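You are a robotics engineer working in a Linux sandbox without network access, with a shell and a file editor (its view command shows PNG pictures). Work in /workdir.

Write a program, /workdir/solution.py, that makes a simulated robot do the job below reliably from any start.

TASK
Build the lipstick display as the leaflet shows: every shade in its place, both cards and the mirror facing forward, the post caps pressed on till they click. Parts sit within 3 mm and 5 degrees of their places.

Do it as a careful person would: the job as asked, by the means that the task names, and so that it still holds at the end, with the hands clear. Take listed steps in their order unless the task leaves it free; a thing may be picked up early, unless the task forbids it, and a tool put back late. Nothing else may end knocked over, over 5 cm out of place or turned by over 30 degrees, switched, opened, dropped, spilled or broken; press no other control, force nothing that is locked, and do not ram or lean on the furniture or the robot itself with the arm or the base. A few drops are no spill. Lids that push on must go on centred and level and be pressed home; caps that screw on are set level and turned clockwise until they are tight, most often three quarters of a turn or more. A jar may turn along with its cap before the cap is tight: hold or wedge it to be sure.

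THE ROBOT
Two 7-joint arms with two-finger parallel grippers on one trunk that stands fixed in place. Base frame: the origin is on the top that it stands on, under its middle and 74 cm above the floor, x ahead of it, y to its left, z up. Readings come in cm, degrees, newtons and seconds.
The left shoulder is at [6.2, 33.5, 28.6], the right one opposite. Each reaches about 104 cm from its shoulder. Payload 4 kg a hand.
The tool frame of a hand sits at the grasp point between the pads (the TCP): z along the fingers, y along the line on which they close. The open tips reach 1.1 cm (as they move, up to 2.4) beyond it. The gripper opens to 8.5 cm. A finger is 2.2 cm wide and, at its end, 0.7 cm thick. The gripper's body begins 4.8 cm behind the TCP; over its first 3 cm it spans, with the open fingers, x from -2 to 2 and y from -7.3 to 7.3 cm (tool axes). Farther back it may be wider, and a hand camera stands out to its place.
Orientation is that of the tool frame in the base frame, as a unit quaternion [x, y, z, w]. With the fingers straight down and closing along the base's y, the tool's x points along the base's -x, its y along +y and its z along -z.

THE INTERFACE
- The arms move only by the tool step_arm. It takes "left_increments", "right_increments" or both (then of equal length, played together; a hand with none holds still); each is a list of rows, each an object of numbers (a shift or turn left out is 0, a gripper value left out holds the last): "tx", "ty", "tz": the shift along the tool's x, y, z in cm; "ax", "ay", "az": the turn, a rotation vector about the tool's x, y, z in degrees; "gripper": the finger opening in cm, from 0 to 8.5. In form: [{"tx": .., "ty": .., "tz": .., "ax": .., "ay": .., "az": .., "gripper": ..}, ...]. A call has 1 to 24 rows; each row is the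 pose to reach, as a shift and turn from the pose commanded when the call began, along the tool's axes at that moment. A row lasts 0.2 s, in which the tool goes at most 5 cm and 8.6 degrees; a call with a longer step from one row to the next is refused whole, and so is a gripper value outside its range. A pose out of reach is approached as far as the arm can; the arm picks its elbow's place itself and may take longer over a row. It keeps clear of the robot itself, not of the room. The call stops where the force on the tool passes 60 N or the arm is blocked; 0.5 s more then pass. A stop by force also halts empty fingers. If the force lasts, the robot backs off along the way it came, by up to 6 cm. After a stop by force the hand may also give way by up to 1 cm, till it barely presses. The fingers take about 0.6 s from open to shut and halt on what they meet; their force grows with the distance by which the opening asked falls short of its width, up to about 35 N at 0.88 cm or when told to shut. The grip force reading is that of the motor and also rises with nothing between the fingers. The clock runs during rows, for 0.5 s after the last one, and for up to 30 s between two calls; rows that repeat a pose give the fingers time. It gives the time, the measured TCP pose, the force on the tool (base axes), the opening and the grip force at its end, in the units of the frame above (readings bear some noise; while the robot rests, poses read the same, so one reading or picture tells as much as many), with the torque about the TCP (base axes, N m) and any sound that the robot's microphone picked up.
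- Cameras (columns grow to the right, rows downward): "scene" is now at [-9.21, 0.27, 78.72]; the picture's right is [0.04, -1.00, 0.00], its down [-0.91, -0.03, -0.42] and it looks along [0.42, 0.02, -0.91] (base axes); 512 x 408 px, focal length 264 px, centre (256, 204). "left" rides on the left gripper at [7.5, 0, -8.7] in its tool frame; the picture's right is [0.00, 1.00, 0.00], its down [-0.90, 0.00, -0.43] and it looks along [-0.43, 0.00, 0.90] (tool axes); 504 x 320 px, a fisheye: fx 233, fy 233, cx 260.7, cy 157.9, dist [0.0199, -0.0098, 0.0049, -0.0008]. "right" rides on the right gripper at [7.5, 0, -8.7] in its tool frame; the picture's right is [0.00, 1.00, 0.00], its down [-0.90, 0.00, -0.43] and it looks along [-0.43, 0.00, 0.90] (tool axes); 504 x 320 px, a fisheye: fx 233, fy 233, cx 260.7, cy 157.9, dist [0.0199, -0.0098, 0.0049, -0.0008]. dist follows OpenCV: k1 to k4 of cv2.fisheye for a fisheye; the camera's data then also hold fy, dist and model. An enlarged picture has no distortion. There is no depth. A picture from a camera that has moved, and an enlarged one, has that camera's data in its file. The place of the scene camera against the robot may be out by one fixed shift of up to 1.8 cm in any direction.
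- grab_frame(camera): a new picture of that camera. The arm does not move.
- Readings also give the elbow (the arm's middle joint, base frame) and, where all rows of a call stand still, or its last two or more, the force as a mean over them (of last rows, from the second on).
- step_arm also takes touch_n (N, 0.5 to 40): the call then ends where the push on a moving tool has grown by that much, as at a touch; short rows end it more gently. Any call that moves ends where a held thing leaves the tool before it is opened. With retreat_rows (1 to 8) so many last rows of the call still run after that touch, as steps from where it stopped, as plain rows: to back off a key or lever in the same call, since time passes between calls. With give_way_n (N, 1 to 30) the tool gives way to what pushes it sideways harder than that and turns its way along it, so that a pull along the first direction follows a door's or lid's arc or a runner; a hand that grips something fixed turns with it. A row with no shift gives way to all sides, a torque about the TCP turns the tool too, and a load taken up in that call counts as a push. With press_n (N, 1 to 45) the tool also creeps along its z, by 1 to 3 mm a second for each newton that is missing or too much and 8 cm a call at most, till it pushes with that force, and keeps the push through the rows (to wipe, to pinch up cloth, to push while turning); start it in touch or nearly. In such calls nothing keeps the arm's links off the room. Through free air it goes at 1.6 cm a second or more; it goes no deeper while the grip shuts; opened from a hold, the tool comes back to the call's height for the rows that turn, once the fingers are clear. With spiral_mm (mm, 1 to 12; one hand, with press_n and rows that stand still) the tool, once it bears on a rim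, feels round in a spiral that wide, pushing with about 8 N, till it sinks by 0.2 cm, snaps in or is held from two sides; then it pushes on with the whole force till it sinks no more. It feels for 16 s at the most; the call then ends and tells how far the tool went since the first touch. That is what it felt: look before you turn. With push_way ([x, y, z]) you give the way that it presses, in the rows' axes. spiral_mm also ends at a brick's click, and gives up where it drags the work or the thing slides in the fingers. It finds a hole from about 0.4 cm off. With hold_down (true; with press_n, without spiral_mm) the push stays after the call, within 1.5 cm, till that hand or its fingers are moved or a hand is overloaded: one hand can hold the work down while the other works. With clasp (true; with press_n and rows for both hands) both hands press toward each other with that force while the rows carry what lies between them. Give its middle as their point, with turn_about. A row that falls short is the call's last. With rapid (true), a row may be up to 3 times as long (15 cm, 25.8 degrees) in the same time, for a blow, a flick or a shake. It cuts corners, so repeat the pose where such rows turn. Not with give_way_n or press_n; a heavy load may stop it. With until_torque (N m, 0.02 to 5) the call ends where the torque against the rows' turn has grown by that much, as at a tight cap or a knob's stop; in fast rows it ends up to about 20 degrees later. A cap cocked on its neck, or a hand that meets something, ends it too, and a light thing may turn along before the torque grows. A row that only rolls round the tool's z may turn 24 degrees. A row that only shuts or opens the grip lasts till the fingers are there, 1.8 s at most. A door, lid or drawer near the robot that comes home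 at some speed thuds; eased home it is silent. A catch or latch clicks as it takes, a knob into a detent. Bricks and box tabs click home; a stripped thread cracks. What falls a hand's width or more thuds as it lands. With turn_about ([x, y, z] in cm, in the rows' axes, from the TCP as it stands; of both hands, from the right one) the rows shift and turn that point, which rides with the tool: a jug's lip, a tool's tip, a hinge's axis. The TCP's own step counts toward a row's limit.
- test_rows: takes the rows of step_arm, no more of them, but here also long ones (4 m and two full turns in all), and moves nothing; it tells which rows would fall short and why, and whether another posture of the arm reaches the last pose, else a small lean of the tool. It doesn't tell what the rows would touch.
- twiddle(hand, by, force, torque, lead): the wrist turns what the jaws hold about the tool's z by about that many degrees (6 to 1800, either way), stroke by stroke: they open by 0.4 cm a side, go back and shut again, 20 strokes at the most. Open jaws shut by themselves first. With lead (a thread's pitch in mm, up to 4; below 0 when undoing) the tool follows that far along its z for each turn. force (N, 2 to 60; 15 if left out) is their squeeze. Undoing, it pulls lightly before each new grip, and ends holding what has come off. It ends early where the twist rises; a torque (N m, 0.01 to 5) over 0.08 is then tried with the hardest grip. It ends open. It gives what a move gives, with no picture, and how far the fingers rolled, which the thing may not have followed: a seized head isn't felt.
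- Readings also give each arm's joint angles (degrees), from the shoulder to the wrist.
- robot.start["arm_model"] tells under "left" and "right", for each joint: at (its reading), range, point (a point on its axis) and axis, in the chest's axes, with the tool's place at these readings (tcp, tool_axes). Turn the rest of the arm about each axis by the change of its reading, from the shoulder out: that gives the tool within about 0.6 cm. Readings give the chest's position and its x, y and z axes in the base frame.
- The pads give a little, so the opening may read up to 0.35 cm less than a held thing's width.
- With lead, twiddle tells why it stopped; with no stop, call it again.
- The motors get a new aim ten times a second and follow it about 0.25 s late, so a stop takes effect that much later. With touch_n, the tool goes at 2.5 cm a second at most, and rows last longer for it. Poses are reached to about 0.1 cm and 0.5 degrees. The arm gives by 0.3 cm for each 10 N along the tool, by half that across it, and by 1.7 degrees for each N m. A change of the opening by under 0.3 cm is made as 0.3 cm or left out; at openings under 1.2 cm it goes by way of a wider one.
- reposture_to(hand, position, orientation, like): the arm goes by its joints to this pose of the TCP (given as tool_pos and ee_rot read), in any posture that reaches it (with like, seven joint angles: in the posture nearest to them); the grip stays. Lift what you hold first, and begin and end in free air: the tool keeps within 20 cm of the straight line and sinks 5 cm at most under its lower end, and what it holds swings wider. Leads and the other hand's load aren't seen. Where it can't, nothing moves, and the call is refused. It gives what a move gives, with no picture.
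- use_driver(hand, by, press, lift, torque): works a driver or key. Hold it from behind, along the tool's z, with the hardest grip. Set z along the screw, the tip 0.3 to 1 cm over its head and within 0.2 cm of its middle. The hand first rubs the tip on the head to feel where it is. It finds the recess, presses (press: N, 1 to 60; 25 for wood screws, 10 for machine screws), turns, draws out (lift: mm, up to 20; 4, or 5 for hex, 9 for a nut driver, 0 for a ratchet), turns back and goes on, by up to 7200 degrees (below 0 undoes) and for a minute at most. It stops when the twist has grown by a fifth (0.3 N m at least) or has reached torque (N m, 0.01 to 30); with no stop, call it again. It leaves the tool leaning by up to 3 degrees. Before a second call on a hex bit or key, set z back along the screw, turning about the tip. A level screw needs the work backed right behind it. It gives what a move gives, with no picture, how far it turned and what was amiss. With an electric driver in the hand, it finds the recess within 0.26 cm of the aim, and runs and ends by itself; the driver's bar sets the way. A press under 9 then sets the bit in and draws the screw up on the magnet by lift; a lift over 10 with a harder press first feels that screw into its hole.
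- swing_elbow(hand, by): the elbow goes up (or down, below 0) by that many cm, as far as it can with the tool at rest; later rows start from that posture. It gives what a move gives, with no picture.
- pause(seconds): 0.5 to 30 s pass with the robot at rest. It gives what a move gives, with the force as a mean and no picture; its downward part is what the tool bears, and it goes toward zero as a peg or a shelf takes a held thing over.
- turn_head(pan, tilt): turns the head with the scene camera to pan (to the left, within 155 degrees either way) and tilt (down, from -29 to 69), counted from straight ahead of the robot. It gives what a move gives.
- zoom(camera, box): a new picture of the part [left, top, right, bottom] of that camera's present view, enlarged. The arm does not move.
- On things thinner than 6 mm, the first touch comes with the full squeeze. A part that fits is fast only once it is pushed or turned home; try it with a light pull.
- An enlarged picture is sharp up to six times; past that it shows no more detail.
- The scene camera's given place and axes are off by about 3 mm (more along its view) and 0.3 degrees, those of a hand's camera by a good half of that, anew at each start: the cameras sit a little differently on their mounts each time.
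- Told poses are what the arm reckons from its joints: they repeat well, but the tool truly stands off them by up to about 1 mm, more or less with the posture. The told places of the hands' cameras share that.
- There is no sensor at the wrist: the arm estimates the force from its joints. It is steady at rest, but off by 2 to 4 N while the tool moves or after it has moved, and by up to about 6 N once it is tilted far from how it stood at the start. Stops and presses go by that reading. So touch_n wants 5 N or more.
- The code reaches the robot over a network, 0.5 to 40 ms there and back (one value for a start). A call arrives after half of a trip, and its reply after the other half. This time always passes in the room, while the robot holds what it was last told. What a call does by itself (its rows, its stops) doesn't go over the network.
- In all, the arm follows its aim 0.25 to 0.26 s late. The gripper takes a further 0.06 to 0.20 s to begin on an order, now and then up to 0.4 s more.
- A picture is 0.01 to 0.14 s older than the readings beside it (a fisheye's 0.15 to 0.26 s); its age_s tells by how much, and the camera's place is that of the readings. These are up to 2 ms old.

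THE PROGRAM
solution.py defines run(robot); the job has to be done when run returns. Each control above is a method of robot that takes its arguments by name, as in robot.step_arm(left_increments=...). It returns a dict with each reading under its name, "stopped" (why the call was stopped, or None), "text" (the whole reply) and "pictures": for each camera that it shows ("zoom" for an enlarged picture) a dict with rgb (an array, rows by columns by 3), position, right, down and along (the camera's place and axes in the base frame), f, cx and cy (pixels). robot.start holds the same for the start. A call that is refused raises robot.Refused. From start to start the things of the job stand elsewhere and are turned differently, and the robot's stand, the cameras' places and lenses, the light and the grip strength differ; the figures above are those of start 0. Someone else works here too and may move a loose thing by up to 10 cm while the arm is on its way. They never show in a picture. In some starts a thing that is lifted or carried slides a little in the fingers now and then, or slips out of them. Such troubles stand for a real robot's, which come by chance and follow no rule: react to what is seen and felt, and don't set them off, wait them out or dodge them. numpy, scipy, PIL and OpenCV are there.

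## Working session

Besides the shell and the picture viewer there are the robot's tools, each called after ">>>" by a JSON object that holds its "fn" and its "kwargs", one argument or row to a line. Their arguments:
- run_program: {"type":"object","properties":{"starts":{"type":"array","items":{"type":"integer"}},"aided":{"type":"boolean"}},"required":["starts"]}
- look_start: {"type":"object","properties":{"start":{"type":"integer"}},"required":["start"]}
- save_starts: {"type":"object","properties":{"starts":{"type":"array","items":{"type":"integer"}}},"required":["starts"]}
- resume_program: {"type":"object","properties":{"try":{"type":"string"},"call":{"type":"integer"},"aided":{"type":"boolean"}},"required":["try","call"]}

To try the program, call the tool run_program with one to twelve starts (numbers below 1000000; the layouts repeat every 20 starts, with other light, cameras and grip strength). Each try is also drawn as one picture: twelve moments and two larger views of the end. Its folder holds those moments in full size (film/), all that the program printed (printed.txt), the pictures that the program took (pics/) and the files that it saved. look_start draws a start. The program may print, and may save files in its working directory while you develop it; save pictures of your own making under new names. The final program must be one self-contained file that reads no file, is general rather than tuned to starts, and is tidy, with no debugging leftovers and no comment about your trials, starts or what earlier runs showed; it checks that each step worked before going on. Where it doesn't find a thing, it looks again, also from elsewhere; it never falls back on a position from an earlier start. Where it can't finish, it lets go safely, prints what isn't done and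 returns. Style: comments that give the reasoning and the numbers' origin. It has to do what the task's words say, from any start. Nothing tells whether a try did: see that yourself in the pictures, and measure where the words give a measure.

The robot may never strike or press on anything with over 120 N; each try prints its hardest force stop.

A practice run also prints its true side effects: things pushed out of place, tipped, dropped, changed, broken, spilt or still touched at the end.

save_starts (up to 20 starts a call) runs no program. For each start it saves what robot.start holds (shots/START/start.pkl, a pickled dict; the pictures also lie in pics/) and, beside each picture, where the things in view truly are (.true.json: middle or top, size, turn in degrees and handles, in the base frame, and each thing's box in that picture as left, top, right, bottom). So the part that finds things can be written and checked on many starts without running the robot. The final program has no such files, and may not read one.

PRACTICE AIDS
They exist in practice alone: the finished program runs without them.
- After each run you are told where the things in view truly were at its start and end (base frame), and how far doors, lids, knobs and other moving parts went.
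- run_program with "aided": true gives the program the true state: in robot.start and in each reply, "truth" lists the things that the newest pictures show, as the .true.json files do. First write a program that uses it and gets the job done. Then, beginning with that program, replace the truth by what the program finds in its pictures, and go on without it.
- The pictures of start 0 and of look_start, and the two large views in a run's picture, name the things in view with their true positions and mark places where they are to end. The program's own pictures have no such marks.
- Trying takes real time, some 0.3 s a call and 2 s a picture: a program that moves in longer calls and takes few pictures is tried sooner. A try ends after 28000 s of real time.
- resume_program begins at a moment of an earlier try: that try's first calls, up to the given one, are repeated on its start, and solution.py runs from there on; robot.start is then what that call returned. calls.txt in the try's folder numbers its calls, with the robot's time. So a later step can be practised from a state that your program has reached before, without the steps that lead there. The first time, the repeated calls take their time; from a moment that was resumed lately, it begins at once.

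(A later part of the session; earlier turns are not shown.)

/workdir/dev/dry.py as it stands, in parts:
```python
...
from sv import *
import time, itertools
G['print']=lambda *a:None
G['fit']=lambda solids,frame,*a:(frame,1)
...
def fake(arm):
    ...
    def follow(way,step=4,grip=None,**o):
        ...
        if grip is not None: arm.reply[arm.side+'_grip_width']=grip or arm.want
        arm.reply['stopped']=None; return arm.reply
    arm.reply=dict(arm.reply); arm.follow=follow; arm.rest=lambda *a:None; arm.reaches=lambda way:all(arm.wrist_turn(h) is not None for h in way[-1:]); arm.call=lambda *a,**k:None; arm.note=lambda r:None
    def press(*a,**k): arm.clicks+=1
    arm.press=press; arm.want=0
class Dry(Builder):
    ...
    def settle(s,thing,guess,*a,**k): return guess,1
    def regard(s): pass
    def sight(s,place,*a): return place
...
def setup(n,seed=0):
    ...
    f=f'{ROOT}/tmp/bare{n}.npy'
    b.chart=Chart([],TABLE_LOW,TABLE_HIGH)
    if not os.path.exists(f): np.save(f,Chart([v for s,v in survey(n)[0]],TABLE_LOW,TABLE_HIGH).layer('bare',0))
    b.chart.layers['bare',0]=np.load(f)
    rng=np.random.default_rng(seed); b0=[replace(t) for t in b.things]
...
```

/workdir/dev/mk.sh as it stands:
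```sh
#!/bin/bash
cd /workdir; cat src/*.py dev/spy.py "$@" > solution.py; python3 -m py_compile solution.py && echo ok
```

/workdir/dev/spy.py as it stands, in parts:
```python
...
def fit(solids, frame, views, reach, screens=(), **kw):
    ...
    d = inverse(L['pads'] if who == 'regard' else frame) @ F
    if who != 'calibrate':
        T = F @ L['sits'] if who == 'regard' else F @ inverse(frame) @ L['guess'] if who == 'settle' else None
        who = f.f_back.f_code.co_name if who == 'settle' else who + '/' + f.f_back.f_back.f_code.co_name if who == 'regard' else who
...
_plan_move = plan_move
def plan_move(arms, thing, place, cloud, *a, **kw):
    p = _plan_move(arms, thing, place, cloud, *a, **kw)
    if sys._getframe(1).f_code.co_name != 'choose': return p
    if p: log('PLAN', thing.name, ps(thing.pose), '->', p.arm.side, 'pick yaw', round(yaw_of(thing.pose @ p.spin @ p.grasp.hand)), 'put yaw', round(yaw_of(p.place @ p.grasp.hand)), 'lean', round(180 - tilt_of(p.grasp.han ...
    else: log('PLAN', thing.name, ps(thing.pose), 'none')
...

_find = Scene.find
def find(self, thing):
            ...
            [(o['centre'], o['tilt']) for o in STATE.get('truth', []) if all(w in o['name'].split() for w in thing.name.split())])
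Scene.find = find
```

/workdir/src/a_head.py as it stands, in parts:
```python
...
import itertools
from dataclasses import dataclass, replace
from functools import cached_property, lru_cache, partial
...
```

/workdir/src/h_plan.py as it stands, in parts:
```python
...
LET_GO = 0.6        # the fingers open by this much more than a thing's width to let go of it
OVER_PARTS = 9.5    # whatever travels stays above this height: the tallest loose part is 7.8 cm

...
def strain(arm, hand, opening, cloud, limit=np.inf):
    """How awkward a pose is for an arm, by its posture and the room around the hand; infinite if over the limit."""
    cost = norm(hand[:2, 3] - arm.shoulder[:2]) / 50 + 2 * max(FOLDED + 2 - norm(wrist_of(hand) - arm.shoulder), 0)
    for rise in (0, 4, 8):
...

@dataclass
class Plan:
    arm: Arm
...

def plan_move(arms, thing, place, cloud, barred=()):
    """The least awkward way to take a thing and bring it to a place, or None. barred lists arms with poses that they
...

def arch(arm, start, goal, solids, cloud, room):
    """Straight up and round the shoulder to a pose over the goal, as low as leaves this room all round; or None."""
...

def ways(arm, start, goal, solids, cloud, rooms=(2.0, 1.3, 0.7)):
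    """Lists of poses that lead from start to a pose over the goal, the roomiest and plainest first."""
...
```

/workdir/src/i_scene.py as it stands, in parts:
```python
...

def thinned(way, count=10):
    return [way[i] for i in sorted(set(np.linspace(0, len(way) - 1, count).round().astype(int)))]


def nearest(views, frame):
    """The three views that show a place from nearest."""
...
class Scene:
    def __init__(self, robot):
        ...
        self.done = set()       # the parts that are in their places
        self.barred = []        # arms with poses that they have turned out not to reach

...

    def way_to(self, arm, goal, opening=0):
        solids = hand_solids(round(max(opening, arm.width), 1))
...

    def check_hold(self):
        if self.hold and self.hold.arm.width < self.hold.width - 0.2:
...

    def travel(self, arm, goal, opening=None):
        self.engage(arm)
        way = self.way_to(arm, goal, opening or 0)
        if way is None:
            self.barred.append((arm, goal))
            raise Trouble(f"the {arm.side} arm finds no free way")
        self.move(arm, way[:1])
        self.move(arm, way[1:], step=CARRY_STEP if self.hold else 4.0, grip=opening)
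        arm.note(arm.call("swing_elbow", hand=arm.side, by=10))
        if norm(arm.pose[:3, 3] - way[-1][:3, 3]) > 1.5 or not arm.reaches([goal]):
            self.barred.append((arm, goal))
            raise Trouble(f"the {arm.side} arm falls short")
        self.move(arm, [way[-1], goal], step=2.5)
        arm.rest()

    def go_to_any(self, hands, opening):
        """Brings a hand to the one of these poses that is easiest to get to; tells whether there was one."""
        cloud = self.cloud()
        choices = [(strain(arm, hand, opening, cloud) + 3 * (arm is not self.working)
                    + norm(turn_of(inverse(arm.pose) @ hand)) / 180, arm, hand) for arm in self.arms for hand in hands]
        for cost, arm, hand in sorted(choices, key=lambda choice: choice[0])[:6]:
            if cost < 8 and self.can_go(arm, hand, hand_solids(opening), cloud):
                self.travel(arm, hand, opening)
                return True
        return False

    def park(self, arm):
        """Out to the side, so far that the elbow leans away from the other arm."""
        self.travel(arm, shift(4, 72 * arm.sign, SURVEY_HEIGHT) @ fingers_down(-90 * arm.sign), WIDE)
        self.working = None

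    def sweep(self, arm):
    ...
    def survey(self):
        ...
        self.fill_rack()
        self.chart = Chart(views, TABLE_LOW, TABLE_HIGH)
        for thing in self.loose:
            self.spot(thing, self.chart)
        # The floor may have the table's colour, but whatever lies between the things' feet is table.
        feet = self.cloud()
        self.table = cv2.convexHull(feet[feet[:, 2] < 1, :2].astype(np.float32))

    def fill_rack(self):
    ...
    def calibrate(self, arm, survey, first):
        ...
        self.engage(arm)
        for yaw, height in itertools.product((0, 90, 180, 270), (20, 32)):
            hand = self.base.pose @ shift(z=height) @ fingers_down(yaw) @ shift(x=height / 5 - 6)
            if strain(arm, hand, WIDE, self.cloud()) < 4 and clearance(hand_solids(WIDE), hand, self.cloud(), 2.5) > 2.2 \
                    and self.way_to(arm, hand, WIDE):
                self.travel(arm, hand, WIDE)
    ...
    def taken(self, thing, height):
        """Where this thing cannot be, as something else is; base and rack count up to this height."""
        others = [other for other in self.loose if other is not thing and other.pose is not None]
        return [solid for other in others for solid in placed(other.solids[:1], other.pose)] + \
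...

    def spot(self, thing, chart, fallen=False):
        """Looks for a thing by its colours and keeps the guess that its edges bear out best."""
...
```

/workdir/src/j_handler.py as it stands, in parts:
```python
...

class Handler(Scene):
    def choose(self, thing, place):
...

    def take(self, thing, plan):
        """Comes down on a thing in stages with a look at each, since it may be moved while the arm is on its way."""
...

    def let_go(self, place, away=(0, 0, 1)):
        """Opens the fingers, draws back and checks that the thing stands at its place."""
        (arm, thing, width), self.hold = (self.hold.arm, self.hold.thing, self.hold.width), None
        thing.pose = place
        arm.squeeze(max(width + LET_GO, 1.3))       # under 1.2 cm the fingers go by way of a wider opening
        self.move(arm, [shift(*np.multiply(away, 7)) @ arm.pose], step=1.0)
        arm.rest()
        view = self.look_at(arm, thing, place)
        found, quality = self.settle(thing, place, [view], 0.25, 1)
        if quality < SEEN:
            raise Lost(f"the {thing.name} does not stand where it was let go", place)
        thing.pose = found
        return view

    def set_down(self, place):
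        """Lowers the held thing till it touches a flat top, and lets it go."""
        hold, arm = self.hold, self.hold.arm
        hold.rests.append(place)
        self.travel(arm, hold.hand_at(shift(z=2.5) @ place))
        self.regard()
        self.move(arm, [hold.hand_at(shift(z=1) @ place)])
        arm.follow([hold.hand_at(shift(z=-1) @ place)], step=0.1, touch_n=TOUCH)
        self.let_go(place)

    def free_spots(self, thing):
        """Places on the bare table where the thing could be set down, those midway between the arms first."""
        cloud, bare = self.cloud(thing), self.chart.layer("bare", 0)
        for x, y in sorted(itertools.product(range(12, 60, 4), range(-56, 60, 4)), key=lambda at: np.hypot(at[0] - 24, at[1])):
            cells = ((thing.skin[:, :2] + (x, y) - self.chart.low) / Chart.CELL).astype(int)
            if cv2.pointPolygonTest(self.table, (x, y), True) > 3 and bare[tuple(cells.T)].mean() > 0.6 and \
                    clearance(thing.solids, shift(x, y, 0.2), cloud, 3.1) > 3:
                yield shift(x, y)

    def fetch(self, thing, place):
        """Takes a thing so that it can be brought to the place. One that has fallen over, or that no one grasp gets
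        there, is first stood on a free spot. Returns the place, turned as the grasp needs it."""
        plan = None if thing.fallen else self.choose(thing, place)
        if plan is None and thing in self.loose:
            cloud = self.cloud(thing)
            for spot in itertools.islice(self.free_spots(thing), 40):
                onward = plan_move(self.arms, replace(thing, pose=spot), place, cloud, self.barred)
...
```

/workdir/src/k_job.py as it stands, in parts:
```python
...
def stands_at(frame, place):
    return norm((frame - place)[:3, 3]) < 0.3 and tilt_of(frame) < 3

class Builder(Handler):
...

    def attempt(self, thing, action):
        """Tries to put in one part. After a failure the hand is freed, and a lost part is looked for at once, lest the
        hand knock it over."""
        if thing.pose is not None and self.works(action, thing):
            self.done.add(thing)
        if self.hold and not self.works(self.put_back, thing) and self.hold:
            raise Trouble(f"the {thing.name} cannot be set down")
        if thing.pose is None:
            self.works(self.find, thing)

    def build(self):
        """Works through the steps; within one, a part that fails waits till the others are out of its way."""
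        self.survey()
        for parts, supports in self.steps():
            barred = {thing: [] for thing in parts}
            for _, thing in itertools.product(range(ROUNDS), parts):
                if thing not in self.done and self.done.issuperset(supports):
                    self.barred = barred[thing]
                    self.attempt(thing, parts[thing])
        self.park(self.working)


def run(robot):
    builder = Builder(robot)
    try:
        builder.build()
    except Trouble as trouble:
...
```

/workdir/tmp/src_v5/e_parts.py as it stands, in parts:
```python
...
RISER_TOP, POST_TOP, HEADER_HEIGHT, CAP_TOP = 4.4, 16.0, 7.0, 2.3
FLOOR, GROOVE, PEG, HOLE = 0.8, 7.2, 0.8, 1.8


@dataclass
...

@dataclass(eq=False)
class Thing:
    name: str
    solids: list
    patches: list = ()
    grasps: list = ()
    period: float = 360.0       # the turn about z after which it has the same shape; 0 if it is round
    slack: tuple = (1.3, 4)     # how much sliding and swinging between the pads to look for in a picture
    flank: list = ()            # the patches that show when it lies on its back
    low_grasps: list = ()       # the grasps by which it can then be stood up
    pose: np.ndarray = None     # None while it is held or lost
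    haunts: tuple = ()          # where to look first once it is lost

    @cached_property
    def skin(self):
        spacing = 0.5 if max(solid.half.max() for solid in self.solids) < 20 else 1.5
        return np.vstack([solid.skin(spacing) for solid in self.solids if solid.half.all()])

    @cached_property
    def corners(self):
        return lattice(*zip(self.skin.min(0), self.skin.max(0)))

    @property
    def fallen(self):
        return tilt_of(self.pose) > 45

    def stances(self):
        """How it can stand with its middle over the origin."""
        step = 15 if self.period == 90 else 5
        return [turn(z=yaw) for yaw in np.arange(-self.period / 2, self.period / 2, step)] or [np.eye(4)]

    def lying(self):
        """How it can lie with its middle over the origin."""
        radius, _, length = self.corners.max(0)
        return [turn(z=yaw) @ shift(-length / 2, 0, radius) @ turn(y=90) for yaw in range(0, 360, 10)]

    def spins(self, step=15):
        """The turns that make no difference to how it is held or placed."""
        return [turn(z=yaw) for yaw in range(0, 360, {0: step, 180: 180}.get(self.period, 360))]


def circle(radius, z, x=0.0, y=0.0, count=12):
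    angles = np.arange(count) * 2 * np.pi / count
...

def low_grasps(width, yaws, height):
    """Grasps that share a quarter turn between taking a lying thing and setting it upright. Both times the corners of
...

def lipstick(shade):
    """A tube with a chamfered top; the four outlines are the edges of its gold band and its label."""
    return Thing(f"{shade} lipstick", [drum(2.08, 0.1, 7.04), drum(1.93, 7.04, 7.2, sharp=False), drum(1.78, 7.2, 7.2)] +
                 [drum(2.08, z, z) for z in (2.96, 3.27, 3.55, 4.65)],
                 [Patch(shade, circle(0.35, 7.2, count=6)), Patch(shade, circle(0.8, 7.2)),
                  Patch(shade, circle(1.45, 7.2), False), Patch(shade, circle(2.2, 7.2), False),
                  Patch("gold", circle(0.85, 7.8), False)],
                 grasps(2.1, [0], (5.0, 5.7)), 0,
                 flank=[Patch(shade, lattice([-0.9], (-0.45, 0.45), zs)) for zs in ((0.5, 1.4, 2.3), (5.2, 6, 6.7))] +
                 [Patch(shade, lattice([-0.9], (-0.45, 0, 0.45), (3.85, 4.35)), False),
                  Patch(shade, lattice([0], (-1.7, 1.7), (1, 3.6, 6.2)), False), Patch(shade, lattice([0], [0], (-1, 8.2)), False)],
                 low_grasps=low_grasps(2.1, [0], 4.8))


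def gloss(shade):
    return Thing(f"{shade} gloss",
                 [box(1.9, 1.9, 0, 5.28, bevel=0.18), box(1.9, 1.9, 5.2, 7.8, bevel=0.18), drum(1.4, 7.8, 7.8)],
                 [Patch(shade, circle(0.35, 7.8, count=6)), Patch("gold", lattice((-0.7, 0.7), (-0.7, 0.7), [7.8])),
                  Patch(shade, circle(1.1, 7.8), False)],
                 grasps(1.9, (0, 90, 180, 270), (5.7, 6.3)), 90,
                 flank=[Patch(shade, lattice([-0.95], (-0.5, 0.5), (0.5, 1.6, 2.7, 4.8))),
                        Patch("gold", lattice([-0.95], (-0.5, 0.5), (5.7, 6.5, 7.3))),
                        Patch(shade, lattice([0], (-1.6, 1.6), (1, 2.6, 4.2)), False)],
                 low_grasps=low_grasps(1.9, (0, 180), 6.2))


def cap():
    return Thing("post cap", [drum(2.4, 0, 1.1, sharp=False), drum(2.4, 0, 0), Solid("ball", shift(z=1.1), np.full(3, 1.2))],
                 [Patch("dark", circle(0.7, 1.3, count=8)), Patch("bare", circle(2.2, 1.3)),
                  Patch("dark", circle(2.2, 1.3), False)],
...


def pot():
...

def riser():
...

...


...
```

View /workdir/tmp/a.png

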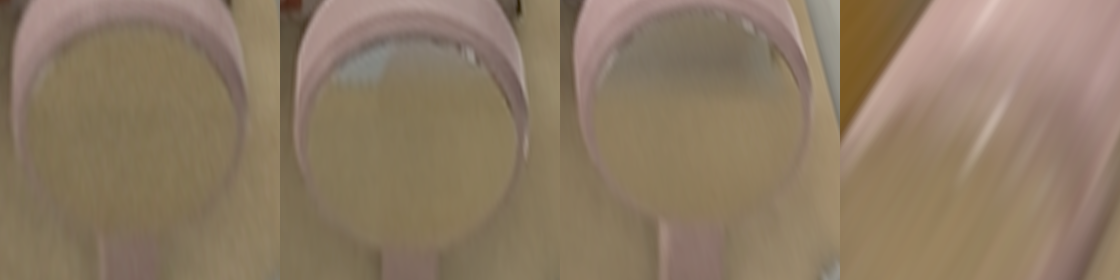

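```bash
cd /workdir/dev; python3 - <<'E'
from ed import *
# ---------------- parts
span('src/e_parts.py','@dataclass(eq=False)\nclass Thing','def circle(',
'''@dataclass(eq=False)
class Thing:
    name: str
    solids: list
    patches: list = ()
    grasps: list = ()
    period: float = 360.0       # the turn about z after which it has the same shape; 0 if it is round
    slack: tuple = (1.3, 4)     # how much sliding and swinging between the pads to look for in a picture
    flanks: list = ()           # for each way to lie: its turn about z before it falls on its back, and what then shows
    low_grasps: list = ()       # the grasps for when it lies
    marks: list = ()            # outlines that tell its sides apart
    pose: np.ndarray = None     # None while it is held or lost
    haunts: tuple = ()          # where to look first once it is lost

    @cached_property
    def skin(self):
        spacing = 0.5 if max(solid.half.max() for solid in self.solids) < 20 else 1.5
        return np.vstack([solid.skin(spacing) for solid in self.solids if solid.half.all()])

    @cached_property
    def corners(self):
        return lattice(*zip(self.skin.min(0), self.skin.max(0)))

    @cached_property
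    def middle(self):
        return self.corners.mean(0)

    @property
    def fallen(self):
        return lies(self.pose)

    def stances(self):
        """How it can stand with its middle over the origin."""
        step = 15 if self.period == 90 else 5
        return [turn(z=yaw) for yaw in np.arange(-self.period / 2, self.period / 2, step)] or [np.eye(4)]

    def lying(self, roll=0, step=10):
        """How it can lie with its middle over the origin."""
        frame = shift(x=-self.middle[2]) @ turn(y=90) @ turn(z=roll)
        return [turn(z=yaw) @ shift(z=-carry(frame, self.skin)[:, 2].min()) @ frame for yaw in range(0, 360, step)]

    def spins(self):
        """The turns that make no difference to how it is held or placed."""
        return [turn(z=yaw) for yaw in range(0, 360, {0: 15, 180: 180}.get(self.period, 360))]


def lies(frame):
    return tilt_of(frame) > 45


''')
span('src/e_parts.py','def low_grasps(','def lipstick(',
'''def low_grasps(width, yaws, height, thickness=None, length=None):
    """Grasps for a lying thing. The leaning ones share the quarter turn between taking it and setting it upright; the
    others, across it or from end to end, only get it out of a tight place. Lying or standing, the corners of the
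    fingertips, 1.1 cm from their middle, stay 0.2 cm over the table."""
    result = []
    for yaw, pitch in itertools.product(yaws, (45, -45, 60, -60, -70, 90, -90, 120, -120)):
        sine, cosine = np.abs([np.sin(np.radians(pitch)), np.cos(np.radians(pitch))])
        past_axis = min(((thickness or width) / 2 - 0.2 - 1.1 * cosine) / sine, 0.9)
        middle = max(height, 0.2 + 1.1 * sine + past_axis * cosine) if abs(pitch) < 90 else height
        hand = shift(z=middle) @ fingers_down(yaw, pitch) @ shift(z=past_axis - finger_reach(width))
        result.append(Grasp(hand, width, 0))
    for yaw, roll in itertools.product(yaws, (90, -90)) if length else ():
        hand = shift(z=length / 2) @ fingers_down(yaw, 90) @ turn(z=roll)
        result.append(Grasp(hand @ shift(z=width / 2 - 0.3 - finger_reach(length)), length, 1))
    return result


''')
span('src/e_parts.py','def lipstick(','def riser(',
'''def lipstick(shade):
    """A tube with a chamfered top; the four outlines are the edges of its gold band and its label."""
    solids = [drum(2.08, 0.1, 7.04), drum(1.93, 7.04, 7.2, sharp=False), drum(1.78, 7.2, 7.2)]
    top = [Patch(shade, circle(0.35, 7.2, count=6)), Patch(shade, circle(0.8, 7.2)),
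           Patch(shade, circle(1.45, 7.2), False), Patch(shade, circle(2.2, 7.2), False),
           Patch("gold", circle(0.85, 7.8), False)]
    flank = [Patch(shade, lattice([-0.9], (-0.45, 0.45), (0.5, 1.4, 2.3))),
             Patch(shade, lattice([-0.9], (-0.45, 0.45), (5.2, 6, 6.7))),
             Patch(shade, lattice([-0.9], (-0.45, 0, 0.45), (3.85, 4.35)), False),
             Patch(shade, lattice([0], (-1.7, 1.7), (1, 3.6, 6.2)), False),
             Patch(shade, lattice([0], [0], (-1, 8.2)), False)]
    return Thing(f"{shade} lipstick", solids + [drum(2.08, z, z) for z in (2.96, 3.27, 3.55, 4.65)], top,
                 grasps(2.1, [0], (5.0, 5.7)), 0, flanks=[(0, flank)], low_grasps=low_grasps(2.1, [0], 4.8, length=7.2))


def gloss(shade):
    solids = [box(1.9, 1.9, 0, 5.28, bevel=0.18), box(1.9, 1.9, 5.2, 7.8, bevel=0.18), drum(1.4, 7.8, 7.8)]
    top = [Patch(shade, circle(0.35, 7.8, count=6)), Patch("gold", lattice((-0.7, 0.7), (-0.7, 0.7), [7.8])),
           Patch(shade, circle(1.1, 7.8), False)]
    flank = [Patch(shade, lattice([-0.95], (-0.5, 0.5), (0.5, 1.6, 2.7, 4.8))),
             Patch("gold", lattice([-0.95], (-0.5, 0.5), (5.7, 6.5, 7.3))),
             Patch(shade, lattice([0], (-1.6, 1.6), (1, 2.6, 4.2)), False)]
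    return Thing(f"{shade} gloss", solids, top, grasps(1.9, QUARTERS, (5.7, 6.3)), 90,
                 flanks=[(0, flank)], low_grasps=low_grasps(1.9, (0, 180), 6.2, length=7.8))


def cap():
    solids = [drum(2.4, 0, 1.1, sharp=False), drum(2.4, 0, 0), Solid("ball", shift(z=1.1), np.full(3, 1.2))]
    top = [Patch("dark", circle(0.7, 1.3, count=8)), Patch("bare", circle(2.2, 1.3)),
           Patch("dark", circle(2.2, 1.3), False)]
    return Thing("post cap", solids, top, grasps(2.4, [0], [0.25], [0]) + grasps(2.4, [0], [0.65], (20, -20, 30, 40, 50)),
                 0, (1.0, 0), low_grasps=low_grasps(2.4, [0], 0.7, length=CAP_TOP))


def pot():
    solids = [drum(3.62, 0, 5.4), drum(3.3, 5.4, 5.4), drum(2.9, 5.4, 6.8, sharp=False)]
    top = [Patch("speckled", circle(0.4, 6.0, count=6)), Patch("speckled", circle(1.0, 6.0)),
           Patch("bare", circle(2.6, 5.3)), Patch("speckled", circle(2.9, 5.3), False),
           Patch("tinted", circle(1.0, 6.0), False)]
    flank = [Patch("speckled", lattice([-0.8], (-0.8, 0, 0.8), (5.9, 6.4))),
             Patch("bare", lattice([-1.7], (-0.5, 0.5), (1, 2.5, 4)))]
    return Thing("wand pot", solids, top, grasps(3.6, [0], (3.0, 3.6)), 0,
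                 flanks=[(0, flank)], low_grasps=low_grasps(3.6, [0], 3.6))


''')
span('src/e_parts.py','def post(','def card(',
'''def post():
    """Its groove is on its -y side."""
    solids = [box(2, 2.41, 0, POST_TOP, bevel=0.16), drum(0.69, POST_TOP, 16.7), drum(0.56, 16.78, 16.78),
              box(0.5, 0.66, POST_TOP, POST_TOP, y=-0.86)]
    top = [Patch("gold", lattice((-0.6, 0.6), (-0.7, 0, 0.7), [POST_TOP])), Patch("gold", circle(2.0, POST_TOP), False)]
    flank = [Patch("gold", lattice([-1], (-0.6, 0.6), np.arange(low, low + 4, 1.0))) for low in (0.5, 4.5, 8.5, 12.5)]
    flank += [Patch("gold", lattice([-0.5], (-2, 2), range(1, 16, 2)), False),
              Patch("gold", lattice([-0.5], (-0.6, 0.6), (-1, 17.5)), False)]
    groove = Solid("box", shift(0, -1.205, POST_TOP - GROOVE / 2) @ turn(x=90), np.array([0.25, GROOVE / 2, 0]))
    return Thing("post", solids, top, grasps(2.0, (90, 270), [13.0]), flanks=[(0, flank)], marks=[groove],
                 low_grasps=low_grasps(2.4, (0, 180), 10, 2.0) + low_grasps(2.0, (90, 270), 10, 2.4))


''')
span('src/e_parts.py','def mirror(','def base(',
'''def mirror():
    """Stem and back are rose. The hand's camera sees only the rim of a held mirror, the same however it has swung."""
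    def flank(side):
        return [Patch("rose", lattice([0.4 * side], (-0.35, 0.35), (0.5, 1.5, 2.5))),
                Patch("rose", lattice([0.4 * side], (-0.35, 0.35), (3.5, 4.5, 5.5))),
                Patch("rose", lattice([0.4 * side], (-1.5, 0, 1.5), (7.7, 9.2, 10.7)), side > 0),
                Patch("rose", lattice([0], (-1.4, 1.4), (1, 3, 5)), False), Patch("rose", lattice([0], [0], [-0.8]), False)]

    disc = Solid("drum", shift(z=9.2) @ turn(y=90), np.array([2.97, 2.97, 0.4]))
    return Thing("mirror", [box(0.8, 1.38, 0, 6.3), disc], slack=(1.3, 0),
                 grasps=grasps(0.8, (90, 270), (9.3, 10.0), (0, 10, 20, 30, 40, -10, -20, -30)),
                 flanks=[(0, flank(-1)), (180, flank(1))], low_grasps=low_grasps(1.38, (0, 180), 3.5, 0.8))


''')
edit('src/e_parts.py',"FLOOR, GROOVE, PEG, HOLE = 0.8, 7.2, 0.8, 1.8\n","FLOOR, GROOVE, PEG, HOLE = 0.8, 7.2, 0.8, 1.8\nQUARTERS = (0, 90, 180, 270)\n")
# ---------------- fit
edit('src/f_fit.py','def fit_outline(',
'''def support(solids, frame, views, screens):
    """How many more of the solids' edges the views bear out than not."""
    seen = [edges for edges in (Edges(view, solids, frame, 0.2, screens) for view in views) if len(edges.points)]
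    for edges in seen:
        edges.match(frame, 0.04)
    return sum((2 * edges.worth - 1).sum() for edges in seen)


def fit_outline(''')
# ---------------- plan
span('src/h_plan.py','def plan_move(','def arch(',
'''def plan_move(arms, thing, places, cloud, barred=()):
    """The least awkward way to take a thing and bring it to one of the places, or None. barred lists arms with poses
    that they have turned out not to reach."""
    def rate(hand, opening, limit):
        if any(other is arm and norm((wrist_of(hand) - wrist_of(bad))[:2]) < 3 for other, bad in barred):
            return np.inf
        return strain(arm, hand, opening, cloud, limit)

    best = Plan(None, None, None, 0, None, np.inf)
    for grasp, arm in itertools.product(thing.low_grasps if thing.fallen else thing.grasps, arms):
        put, goal = best.cost - grasp.cost - 0.4, None      # no way of taking it costs less than 0.4
        for place in places if put > 0 else ():
            cost = rate(place @ grasp.hand, min(grasp.width + LET_GO, WIDE), put)
            put, goal = (cost, place) if cost < put else (put, goal)
        for (extra, toll), spin in itertools.product(((2.0, 0), (1.1, 1.0)), thing.spins() if goal is not None else ()):
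            cost, opening = grasp.cost + put + toll, min(grasp.width + extra, WIDE)
            cost += rate(thing.pose @ spin @ grasp.hand, opening, best.cost - cost)
            if cost < best.cost:
                best = Plan(arm, grasp, spin, opening, goal, cost)
    return best if best.arm else None


''')
edit('src/h_plan.py',"""    cost = norm(hand[:2, 3] - arm.shoulder[:2]) / 50 +""","""    if hand[2, 2] > -0.4:       # leaning by over 65 degrees, the wrist would come near the table
        return np.inf
    cost = norm(hand[:2, 3] - arm.shoulder[:2]) / 50 +""")
# ---------------- scene
edit('src/i_scene.py','''def thinned(way, count=10):
    return [way[i] for i in sorted(set(np.linspace(0, len(way) - 1, count).round().astype(int)))]


''','')
span('src/i_scene.py','    def way_to(','    def check_hold',
'''    def can_go(self, arm, stops, solids, cloud, rooms=(2.0,)):
        """Whether roomy ways lead from stop to stop, and the robot itself finds them within reach."""
        route = [arm.pose]
        for stop in stops:
            way = next(ways(arm, route[-1], stop, solids, cloud, rooms), None)
            if way is None:
                return False
            route += way + [stop]
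        self.engage(arm)
        return arm.reaches(route[1:])

    def move(self, arm, way, **options):
        """A move through free air: nothing may stop it."""
        stopped = arm.follow(way, **options)
        self.check_hold()
        if stopped:
            raise Trouble(f"the {arm.side} arm was stopped: {stopped}")

''')
span('src/i_scene.py','    def travel(','    def park(',
'''    def travel(self, arm, goal, opening=None):
        """Goes up, across and down to the goal, on a way that the robot has found within reach beforehand."""
        self.engage(arm)
        solids = hand_solids(round(max(opening or 0, arm.width), 1))
        solids += placed(self.hold.thing.solids, self.hold.grip) if self.hold else []
        choices = itertools.islice(ways(arm, arm.pose, goal, solids, self.cloud()), 8)
        way = next((way for way in choices if arm.reaches(way + [goal])), None)
        try:
            if way is None:
                raise Trouble(f"the {arm.side} arm finds no free way")
            self.move(arm, way[:1])
            self.move(arm, way[1:], step=CARRY_STEP if self.hold else 4.0, grip=opening)
            arm.note(arm.call("swing_elbow", hand=arm.side, by=10))
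            self.move(arm, [way[-1], goal], step=2.5)
        except Trouble as trouble:
            self.barred += [] if isinstance(trouble, Lost) else [(arm, goal)]
            raise
        arm.rest()

    def go_to_any(self, hands, opening):
        """Brings a hand to the one of these poses that is easiest to get to; tells whether there was one."""
        cloud = self.cloud()
        choices = [(strain(arm, hand, opening, cloud) + 3 * (arm is not self.working)
                    + norm(turn_of(inverse(arm.pose) @ hand)) / 180, arm, hand) for arm in self.arms for hand in hands]
        for cost, arm, hand in sorted(choices, key=lambda choice: choice[0])[:6]:
            if cost < 8 and self.can_go(arm, [hand], hand_solids(opening), cloud):
                self.travel(arm, hand, opening)
                return True
        return False

''')
edit('src/i_scene.py',
'''        self.chart = Chart(views, TABLE_LOW, TABLE_HIGH)
        for thing in self.loose:
            self.spot(thing, self.chart)
''','''        chart = Chart(views, TABLE_LOW, TABLE_HIGH)
        for thing in self.loose:
            guesses = chart.search(thing.patches, thing.stances(), self.taken(thing, 30), 3)
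            found, quality = self.likeliest(thing, guesses, views)
            thing.pose = facing_robot(thing, found) if quality > SEEN else None
        self.bare = chart.layer("bare", 0)
''',
'''                    and self.way_to(arm, hand, WIDE):''','''                    and self.can_go(arm, [hand], hand_solids(WIDE), self.cloud(), (2.0, 1.3, 0.7)):''',
'''        self.barred = []        # arms''','''        self.bare = None        # how much each cell of the table looked bare in the survey
        self.table = None       # an outline that is known to lie on the table
        self.barred = []        # arms''',
'''@dataclass
class Hold:''','''def facing_robot(thing, frame):
    """Of the turns that give a standing thing the same shape, the one with its face nearest to the robot."""
    yaw = yaw_of(frame)
    return frame @ turn(z=wrap(yaw, thing.period) - yaw) if thing.period and not lies(frame) else frame


@dataclass
class Hold:''',
"itertools.product((0, 90, 180, 270), (20, 32))","itertools.product(QUARTERS, (20, 32))")
span('src/i_scene.py','    def spot(',None,
'''    def settle(self, thing, guess, views, reach, twist, lift=0):
        """The pose of a resting thing, which can only be off by a shift and a turn about the vertical. With a lift it
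        may also lie on something, higher and aslant."""
        frame = level(guess @ shift(*thing.middle)) @ turn(z=bearing_of(guess[:3, 2]) if lies(guess) else 0)
        twist = 0 if thing.period == 0 and tilt_of(guess) < 5 else twist
        found, quality = fit(placed(thing.solids, inverse(frame) @ guess), frame, views,
                             (reach, reach, lift, 0, 10 * lift, twist), self.screens(thing))
        return found @ inverse(frame) @ guess, quality

    def likeliest(self, thing, guesses, views):
        """Of guesses scored by colour, the one that its edges bear out best, and the share of them that is found."""
        best = 0.0, None, 0.0
        for score, guess in sorted(guesses, key=lambda guess: -guess[0]):
            if score > max(best[0], 0.15):
                found, quality = self.settle(thing, guess, nearest(views, guess), 0.6, 15 if thing.period == 90 else 6)
                best = max(best, (score * quality, found, quality), key=lambda result: result[0])
        return best[1:]

    def look_at(self, arm, thing, frame, margin=0.6):
        return arm.look(carry(frame, thing.corners + margin * np.sign(thing.corners - thing.middle)))


# ---------------------------------------------------------------------------------------------------------------------
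# Finding a thing again that has been moved or has fallen
# ---------------------------------------------------------------------------------------------------------------------

SURE = 0.55         # the share of edges from which on a thing is believed to be where nothing else vouches for it


class Finder(Scene):
    def grounded(self, thing, frame):
        """The frame raised or lowered till the thing rests on the table, the base or the rack."""
        points = carry(frame, thing.skin)
        floor = np.zeros(len(points))
        for stand in (self.base, self.rack):        # their outer 0.6 cm are left out, as a guess can be off by that
            half = stand.solids[0].half
            floor[np.all(np.abs(carry(inverse(stand.pose), points))[:, :2] < half[:2] - 0.6, axis=1)] = 2 * half[2]
        return shift(z=(floor - points[:, 2]).max()) @ frame

    def guesses(self, thing, chart):
        """The three likeliest places of a thing, standing or lying, by its colours."""
        found = []
        looks = [(thing.patches, thing.stances())] + [(flank, thing.lying(roll)) for roll, flank in thing.flanks]
        for (patches, stances), floor in itertools.product(looks, (0, BASE_TOP)):
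            raised = [shift(z=floor) @ stance for stance in stances]
            found += chart.search(patches, raised, self.taken(thing, 2), 2, len(stances)) if patches else []
        found = [(score, self.grounded(thing, frame)) for score, frame in found if score > 0.15]
        for _ in range(3):
            best, _ = self.likeliest(thing, found, chart.views)
            if best is not None:
                yield best
                found = [guess for guess in found if norm(carry(guess[1] - best, thing.middle)) > 2]

    def circle_round(self, thing, frame, wide=None):
        """Close views of a thing's supposed place from three sides; views of what is round it are added to wide."""
        over, close = shift(*carry(frame, thing.middle)[:2], 27), []
        for side in (0, 120, 240):
            if self.go_to_any([over @ fingers_down(side + yaw) @ shift(x=-back)
                               for back in (3, 10, -4) for yaw in (0, 30, -30)], WIDE):
                close.append(self.look_at(self.working, thing, frame, 2))
                if wide is not None:
                    wide += self.working.look_round()
        return close

    def identify(self, thing, guess, views):
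        """Takes the pose near the guess that the views bear out, if there is one, and tells whether there is."""
        def best(frames, solids):
            fits = [self.settle(thing, frame, views, 0.5, 6, 0.6 * lies(frame)) for frame in frames]
            return max(fits, key=lambda result: support(solids, result[0], views, self.screens(thing)))

        frames = [guess]
        if thing in self.caps and guess[2, 3] < 5:      # its colours are the same from all sides, its edges faint
            foot = level(self.grounded(thing, level(guess @ shift(*thing.middle))))
            frames = [best_of(fit_outline(thing.solids, foot @ stance, views) for stance in [np.eye(4)] + thing.lying())[0]]
        elif lies(guess):       # it may be the other way round, or propped up at one end
            pivot = level(guess @ shift(*thing.middle)) @ turn(z=bearing_of(guess[:3, 2]))
            frames = [self.grounded(thing, pivot @ turn(z=yaw) @ turn(y=pitch) @ inverse(pivot) @ guess)
                      for yaw in (0, 180) for pitch in range(-30, 31, 10)]
        found, quality = best(frames, thing.solids)
        if thing.marks:
            found, quality = best([found @ turn(z=yaw) for yaw in QUARTERS], thing.solids + thing.marks)
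        if quality > SURE:
            thing.pose = found if thing.marks else facing_robot(thing, found)
        return quality > SURE

    def find(self, thing):
        """Looks for a lost thing at its haunts, then round them, then over the whole table."""
        def charts():
            if wide:
                yield Chart(wide, thing.haunts[0][:2, 3] - 20, thing.haunts[0][:2, 3] + 20)
            yield Chart([view for arm in self.arms for view in self.sweep(arm)], TABLE_LOW, TABLE_HIGH)

        wide = []
        close = self.circle_round(thing, thing.haunts[0], wide) if thing.haunts else []
        self.check_neighbours(wide)
        if close and self.identify(thing, best_of(self.settle(thing, haunt, close, 0.4, 3) for haunt in thing.haunts)[0], close):
            return
        for chart in charts() if thing.low_grasps or thing.patches else ():
            for guess in self.guesses(thing, chart):
                if (close := self.circle_round(thing, guess)) and self.identify(thing, guess, close):
                    return
        raise Trouble(f"the {thing.name} is nowhere to be seen")

    def check_neighbours(self, views):
        """A thing that falls may knock over others; those that the views miss at their places count as lost."""
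        for thing in self.loose:
            if thing.pose is not None and thing not in self.done and len(near := nearest(views, thing.pose)) > 1:
                if self.settle(thing, thing.pose, near, 0.5, 3)[1] < SEEN:
                    thing.pose, thing.haunts = None, (thing.pose,)
''')
# ---------------- handler
span('src/j_handler.py','class Handler(','    def take(',
'''class Handler(Finder):
    def choose(self, thing, places):
        """A plan whose ways are free and that the robot itself finds within reach, or None. Ways with less room than
        2 cm are only for when there are no others."""
        cloud = self.cloud(thing)
        for rooms in ((2.0,), (1.3, 0.7)):
            barred = list(self.barred)
            for _ in range(12):
                if (plan := plan_move(self.arms, thing, places, cloud, barred)) is None:
                    break
                stops = [thing.pose @ plan.spin @ plan.grasp.hand, plan.place @ plan.grasp.hand]
                solids = hand_solids(plan.opening) + placed(thing.solids, inverse(plan.grasp.hand))
                if self.can_go(plan.arm, stops, solids, cloud, rooms):
                    return plan
                barred.append((plan.arm, stops[self.can_go(plan.arm, stops[:1], solids, cloud, rooms)]))
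        return None

''')
span('src/j_handler.py','    def let_go(',None,
'''    def let_go(self, place, away=(0, 0, 1)):
        """Opens the fingers, draws back and checks that the thing rests at its place."""
        (arm, thing, width), self.hold = (self.hold.arm, self.hold.thing, self.hold.width), None
        thing.pose = place
        arm.squeeze(float(np.clip(width + LET_GO, 1.3, WIDE)))      # under 1.2 cm the fingers go by way of a wider opening
        if thing is self.mirror and width > 1.2:        # held by its stem, it has its disc right over the fingers
            self.move(arm, [arm.pose @ shift(z=-1.5)], step=0.5)
        self.move(arm, [shift(*np.multiply(away, 7)) @ arm.pose], step=1.0)
        arm.rest()
        view = self.look_at(arm, thing, place)
        found, quality = self.settle(thing, place, [view], 0.25, 1)
        if quality < SEEN:
            raise Lost(f"the {thing.name} does not rest where it was let go", place)
        thing.pose = found
        return view

    def set_down(self, place):
        """Lowers the held thing till it touches a flat top, and lets it go."""
        hold, arm = self.hold, self.hold.arm
        hold.rests.append(place)
        self.travel(arm, hold.hand_at(shift(z=2.5) @ place))
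        self.regard()
        self.move(arm, [hold.hand_at(shift(z=1) @ place)])
        if not arm.touch(hold.hand_at(shift(z=-1.5) @ place)):
            self.check_hold()
            raise Trouble(f"the {hold.thing.name} does not touch down")
        self.let_go(place)

    def free_spots(self, thing, stances):
        """Spot by spot, those midway between the arms first, the poses in which the thing has room on the bare table."""
        def roomy(frame):
            outline = carry(frame, thing.corners)[:, :2]
            return all(cv2.pointPolygonTest(self.table, corner, True) > 2 for corner in outline) and \\
                self.bare[tuple(((outline - TABLE_LOW) / Chart.CELL).astype(int).T)].mean() > 0.6 and \\
                clearance(thing.solids, shift(z=1) @ frame, cloud, 3.1) > 3

        cloud = self.cloud(thing)
        for x, y in sorted(itertools.product(range(12, 60, 5), range(-55, 60, 5)), key=lambda at: np.hypot(at[0] - 24, at[1])):
            if poses := [frame for stance in stances if roomy(frame := shift(x, y) @ stance)]:
                yield poses

    def stop_over(self, thing, stances, leads_on):
        """Sets a thing on a free spot in one of the stances, such that it leads on; tells whether that can be done."""
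        for poses in itertools.islice(self.free_spots(thing, stances), 30):
            while plan := self.choose(thing, poses):
                if leads_on(replace(thing, pose=plan.place)):
                    self.take(thing, plan)
                    self.set_down(plan.place)
                    return True
                poses = [frame for frame in poses if frame is not plan.place] if thing.period else []
        return False

    def fetch(self, thing, place):
        """Takes a thing so that it can be brought to the place, and returns that as the grasp turns it. If no one
        grasp will do, it is first stood on a free spot; if it lies in a tight place, it is even first laid on one."""
        def can_be_placed(thing):
            return plan_move(self.arms, thing, places, self.cloud(original), self.barred)

        def can_be_stood_up(thing):
            foot = shift(*carry(thing.pose, thing.middle)[:2])
            return plan_move(self.arms, thing, [foot @ stance for stance in upright], self.cloud(original), self.barred)

        original, places = thing, [place @ spin for spin in thing.spins()]
        upright = [turn(z=yaw) for yaw in range(0, 360, 30)]
        # Standing it up first squares a thing and shows its sides, but the mirror's stem is too thin to stand on.
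        plan = None if thing.fallen and thing is not self.mirror else self.choose(thing, places)
        if plan is None and (thing in self.loose or thing.fallen):
            flat = [stance for roll in QUARTERS[:4 if thing.period else 1] for stance in thing.lying(roll, 30)]
            if self.stop_over(thing, upright, can_be_placed) or thing.fallen and \\
                    self.stop_over(thing, flat, can_be_stood_up) and self.stop_over(thing, upright, can_be_placed):
                if thing.marks:
                    self.identify(thing, thing.pose, self.circle_round(thing, thing.pose))
                plan = self.choose(thing, places)
        if plan is None:
            raise Trouble(f"no arm can bring the {thing.name} to its place")
        self.take(thing, plan)
        return plan.place

    def put_back(self, thing):
        """Frees the hand: the held thing goes back to where it was taken from, or else onto a free spot."""
        home = self.hold.rests[0]
        in_rack = thing in self.racked and abs(home[2, 3] - RACK_FLOOR) < 0.2 and not lies(home)
        stance = shift(*-carry(home, thing.middle)[:2], -carry(home, thing.skin)[:, 2].min()) @ home
        spots = (poses[0] for poses in self.free_spots(thing, [stance]))
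        for place in itertools.chain([home], itertools.islice(spots, 20)):
            try:
                return self.let_go(self.lower(home, RACK_TOP - RACK_FLOOR)) if in_rack and place is home else self.set_down(place)
            except Trouble:
                if not self.hold:
                    raise
        raise Trouble(f"the {thing.name} cannot be set down")
''')
span('src/k_job.py','    def attempt(','def run(',
'''    def attempt(self, thing, action):
        """Tries to put in one part. After a failure the hand is freed, and lost parts are looked for at once, lest the
        hand knock them over."""
        known = [other for other in self.loose if other is not thing and other.pose is not None]
        if thing.pose is not None and self.works(action, thing):
            self.done.add(thing)
        if self.hold and not self.works(self.put_back, thing) and self.hold:
            raise Trouble("the hand cannot be freed")
        for other in [thing] + known:
            if other.pose is None:
                self.works(self.find, other)

    def build(self):
        """Works through the steps; within one, a part that fails waits till the others are out of its way. What is
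        still left at the end is tried again, as the table is clear by then."""
        self.survey()
        for parts, supports in itertools.chain(self.steps(), self.steps()):
            barred = {thing: [] for thing in parts}
            for _, thing in itertools.product(range(ROUNDS), parts):
                if thing not in self.done and self.done.issuperset(supports):
                    self.barred = barred[thing]
                    self.attempt(thing, parts[thing])
        self.engage(None)


''')
edit('src/k_job.py',"    return norm((frame - place)[:3, 3]) < 0.3 and tilt_of(frame) < 3","    return norm((frame - place)[:3, 3]) < 0.3 and tilt_of(frame) < 3")
E
grep -n "def nearest" -A4 ../src/i_scene.py
```

```text
13:def nearest(views, frame):
14-    """The three views that show a place from nearest."""
15-    place = frame[:3, 3]
16-    return sorted((view for view in views if view.holds(view.pixels(place))), key=lambda view: norm(view.eye - place))[:3]
17-
```

```bash
cd /workdir/dev; python3 - <<'E'
from ed import *
edit('src/h_plan.py',
'def plan_move(arms, thing, places, cloud, barred=()):','def plan_move(arms, thing, start, places, cloud, barred):',
'''take a thing and bring it to one of the places, or None. barred lists arms with poses
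    that they have turned out not to reach."""''','''take a thing at start and bring it to one of the places, or None. barred lists arms with
    poses that they have turned out not to reach."""''',
'thing.low_grasps if thing.fallen else','thing.low_grasps if lies(start) else',
'rate(thing.pose @ spin','rate(start @ spin',
'rooms=(2.0, 1.3, 0.7)):','rooms):',
'OVER_PARTS = 9.5 ','ROOMY, TIGHT = (2.0,), (1.3, 0.7)       # the room to keep round hand and load on the way\nOVER_PARTS = 9.5 ')
edit('src/i_scene.py',
'cloud, rooms=(2.0,)):','cloud, rooms=ROOMY):',
'self.cloud(), (2.0, 1.3, 0.7)):','self.cloud(), ROOMY + TIGHT):',
'solids, self.cloud()), 8)','solids, self.cloud(), ROOMY + TIGHT), 8)',
"        self.barred = []        # arms with poses that they have turned out not to reach",
"        self.barred = {ROOMY: [], TIGHT: []}        # arms with poses that they have turned out not to reach",
"others = [other for other in self.loose if","others = [other for other in self.loose + self.racked if")
span('src/i_scene.py','''        try:
            if way is None:''','    def go_to_any',
'''        for barred in self.barred.values():     # till it has arrived
            barred.append((arm, goal))
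        if way is None:
            raise Trouble(f"the {arm.side} arm finds no free way")
        self.move(arm, way[:1])
        self.move(arm, way[1:], step=CARRY_STEP if self.hold else 4.0, grip=opening)
        arm.note(arm.call("swing_elbow", hand=arm.side, by=10))
        self.move(arm, [way[-1], goal], step=2.5)
        for barred in self.barred.values():
            barred.pop()
        arm.rest()

''')
span('src/j_handler.py','    def choose(','    def take(',
'''    def choose(self, thing, places):
        """A plan whose ways are free and that the robot itself finds within reach, or None. Tight ways come last."""
        cloud = self.cloud(thing)
        for rooms, barred in self.barred.items():
            for _ in range(12):
                if (plan := plan_move(self.arms, thing, thing.pose, places, cloud, barred)) is None:
                    break
                pick, put = thing.pose @ plan.spin @ plan.grasp.hand, plan.place @ plan.grasp.hand
                solids = hand_solids(plan.opening) + placed(thing.solids, inverse(plan.grasp.hand))
                if self.can_go(plan.arm, [pick, put], solids, cloud, rooms):
                    return plan
                barred.append((plan.arm, put if self.can_go(plan.arm, [pick], solids, cloud, rooms) else pick))
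        return None

''')
span('src/j_handler.py','    def free_spots(','    def put_back(',
'''    def free_spots(self, thing, stances):
        """Spot by spot, those midway between the arms first, the poses in which the thing has room on the bare table."""
        def roomy(frame):
            cells = ((carry(frame, thing.skin)[:, :2] - TABLE_LOW) / Chart.CELL).astype(int)
            return all(cv2.pointPolygonTest(self.table, (x, y), True) > 2 for x, y, _ in carry(frame, thing.corners)) \\
                and self.bare[tuple(cells.T)].mean() > 0.6 and clearance(thing.solids, shift(z=1) @ frame, cloud, 3.1) > 3

        cloud = self.cloud(thing)
        spots = itertools.product(range(12, 60, 5), range(-55, 60, 5))
        for x, y in sorted(spots, key=lambda spot: np.hypot(spot[0] - 24, spot[1])):
            if poses := list(filter(roomy, (shift(x, y) @ stance for stance in stances))):
                yield poses

    def stop_over(self, thing, stances, onward):
        """Sets a thing on a free spot in one of the stances, from where it can be brought on to one of the places
        that onward tells for that pose. Tells whether there was such a spot."""
        cloud = self.cloud(thing)
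        for poses in itertools.islice(self.free_spots(thing, stances), 30):
            while plan := self.choose(thing, poses):
                if plan_move(self.arms, thing, plan.place, onward(plan.place), cloud, self.barred[ROOMY]):
                    self.take(thing, plan)
                    self.set_down(plan.place)
                    return True
                poses = [frame for frame in poses if frame is not plan.place]
        return False

    def fetch(self, thing, place):
        """Takes a thing so that it can be brought to the place, and returns that as the grasp turns it. If no one
        grasp will do, it is first stood on a free spot; if it lies in a tight place, it is even first laid on one."""
        places, upright = [place @ spin for spin in thing.spins()], [turn(z=yaw) for yaw in range(0, 360, 30)]
        flat = [stance for roll in (QUARTERS if thing.period else [0]) for stance in thing.lying(roll, 30)]
        stand_up = partial(self.stop_over, thing, upright, lambda _: places)
        lay_out = partial(self.stop_over, thing, flat, lambda at: [shift(*at[:2, 3]) @ stance for stance in upright])
        # Standing it up first squares a thing and shows its sides, but the mirror's stem is rather thin to stand on.
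        plan = None if thing.fallen and thing is not self.mirror else self.choose(thing, places)
        if plan is None and (thing in self.loose or thing.fallen):
            if stand_up() or thing.fallen and lay_out() and stand_up():
                if thing.marks:
                    self.identify(thing, thing.pose, self.circle_round(thing, thing.pose))
                plan = self.choose(thing, places)
        if plan is None:
            raise Trouble(f"no arm can bring the {thing.name} to its place")
        self.take(thing, plan)
        return plan.place

''')
edit('src/k_job.py',"barred = {thing: [] for thing in parts}","barred = {thing: {ROOMY: [], TIGHT: []} for thing in parts}")
edit('src/a_head.py',"from dataclasses import dataclass, replace","from dataclasses import dataclass")
edit('dev/spy.py',"""def plan_move(arms, thing, place, cloud, *a, **kw):
    p = _plan_move(arms, thing, place, cloud, *a, **kw)
    if sys._getframe(1).f_code.co_name != 'choose': return p
""","""def plan_move(arms, thing, *a, **kw):
    p = _plan_move(arms, thing, *a, **kw)
    if sys._getframe(1).f_code.co_name != 'choose' or not p: return p
""","'put yaw',","'to', p.place[:3, 3].round(), round(tilt_of(p.place)), 'put yaw',",
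"_find = Scene.find","_find = Finder.find","Scene.find = find","Finder.find = find",
"    if who != 'calibrate':\n","    if who != 'calibrate' and not (who == 'settle' and any(n in [x.name for x in traceback.extract_stack()] for n in ('guesses', 'identify'))):\n")
open('/workdir/dev/spy.py','a').write('''
_identify = Finder.identify; IDS = []
def identify(self, thing, guess, views):
    ok = _identify(self, thing, guess, views)
    log(f'IDENT#{len(IDS)}', thing.name, len(views), ps(guess), '->', ok and ps(thing.pose) + ' ' + true_gap(thing, thing.pose))
    IDS.append(dict(name=thing.name, guess=guess, ok=ok, views=[pack(v) for v in views], things=[t.pose for t in self.things], index=self.things.index(thing), truth=STATE.get('truth')))
    pickle.dump(IDS[-1], open(f'id{len(IDS) - 1}.pkl', 'wb')); IDS[-1] = None
    return ok
Finder.identify = identify
_guesses = Finder.guesses; GS = []
def guesses(self, thing, chart):
    if len(chart.views) < 10:
        pickle.dump(dict(name=thing.name, haunts=thing.haunts, views=[pack(v) for v in chart.views], things=[t.pose for t in self.things], index=self.things.index(thing), truth=STATE.get('truth')), open(f'gs{len(GS)}.pkl', 'wb'))
        log(f'GUESS#{len(GS)}', thing.name); GS.append(0)
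    return _guesses(self, thing, chart)
Finder.guesses = guesses
''')
edit('dev/dry.py',"arm.reply['stopped']=None; return arm.reply","arm.reply['stopped']=None; return None",
"arm.press=press;","arm.touch=lambda g,*a:(follow([g]),True)[1]; arm.press=press;",
"    b.chart=Chart([],TABLE_LOW,TABLE_HIGH)\n","","b.chart.layers['bare',0]=np.load(f)","b.bare=np.load(f)",
"import time, itertools","import time, itertools\nfrom dataclasses import replace",
"    def regard(s): pass","    def identify(s,*a): return True\n    def regard(s): pass",
"arm.reaches=lambda way:all(arm.wrist_turn(h) is not None for h in way[-1:])","arm.reaches=lambda way:all(arm.wrist_turn(h) is not None for h in way[-1:]); arm.look_round=lambda:[]")
E
cd ..; dev/mk.sh; time dev/all.sh 0,1
```

```text
ok
4 0 [takes 20] 51
6 0 [takes 20] 16
0 1 [takes 20] 16
4 1 [Trouble: the left arm finds no free way.][takes 21] 66
6 1 [takes 20] 14
9 0 [takes 20] 42
13 0 [takes 20] 19
19 0 [takes 20] 15
19 1 [takes 20] 16
31 clean
real	6m4.548s
user	11m29.330s
sys	0m0.400s
```

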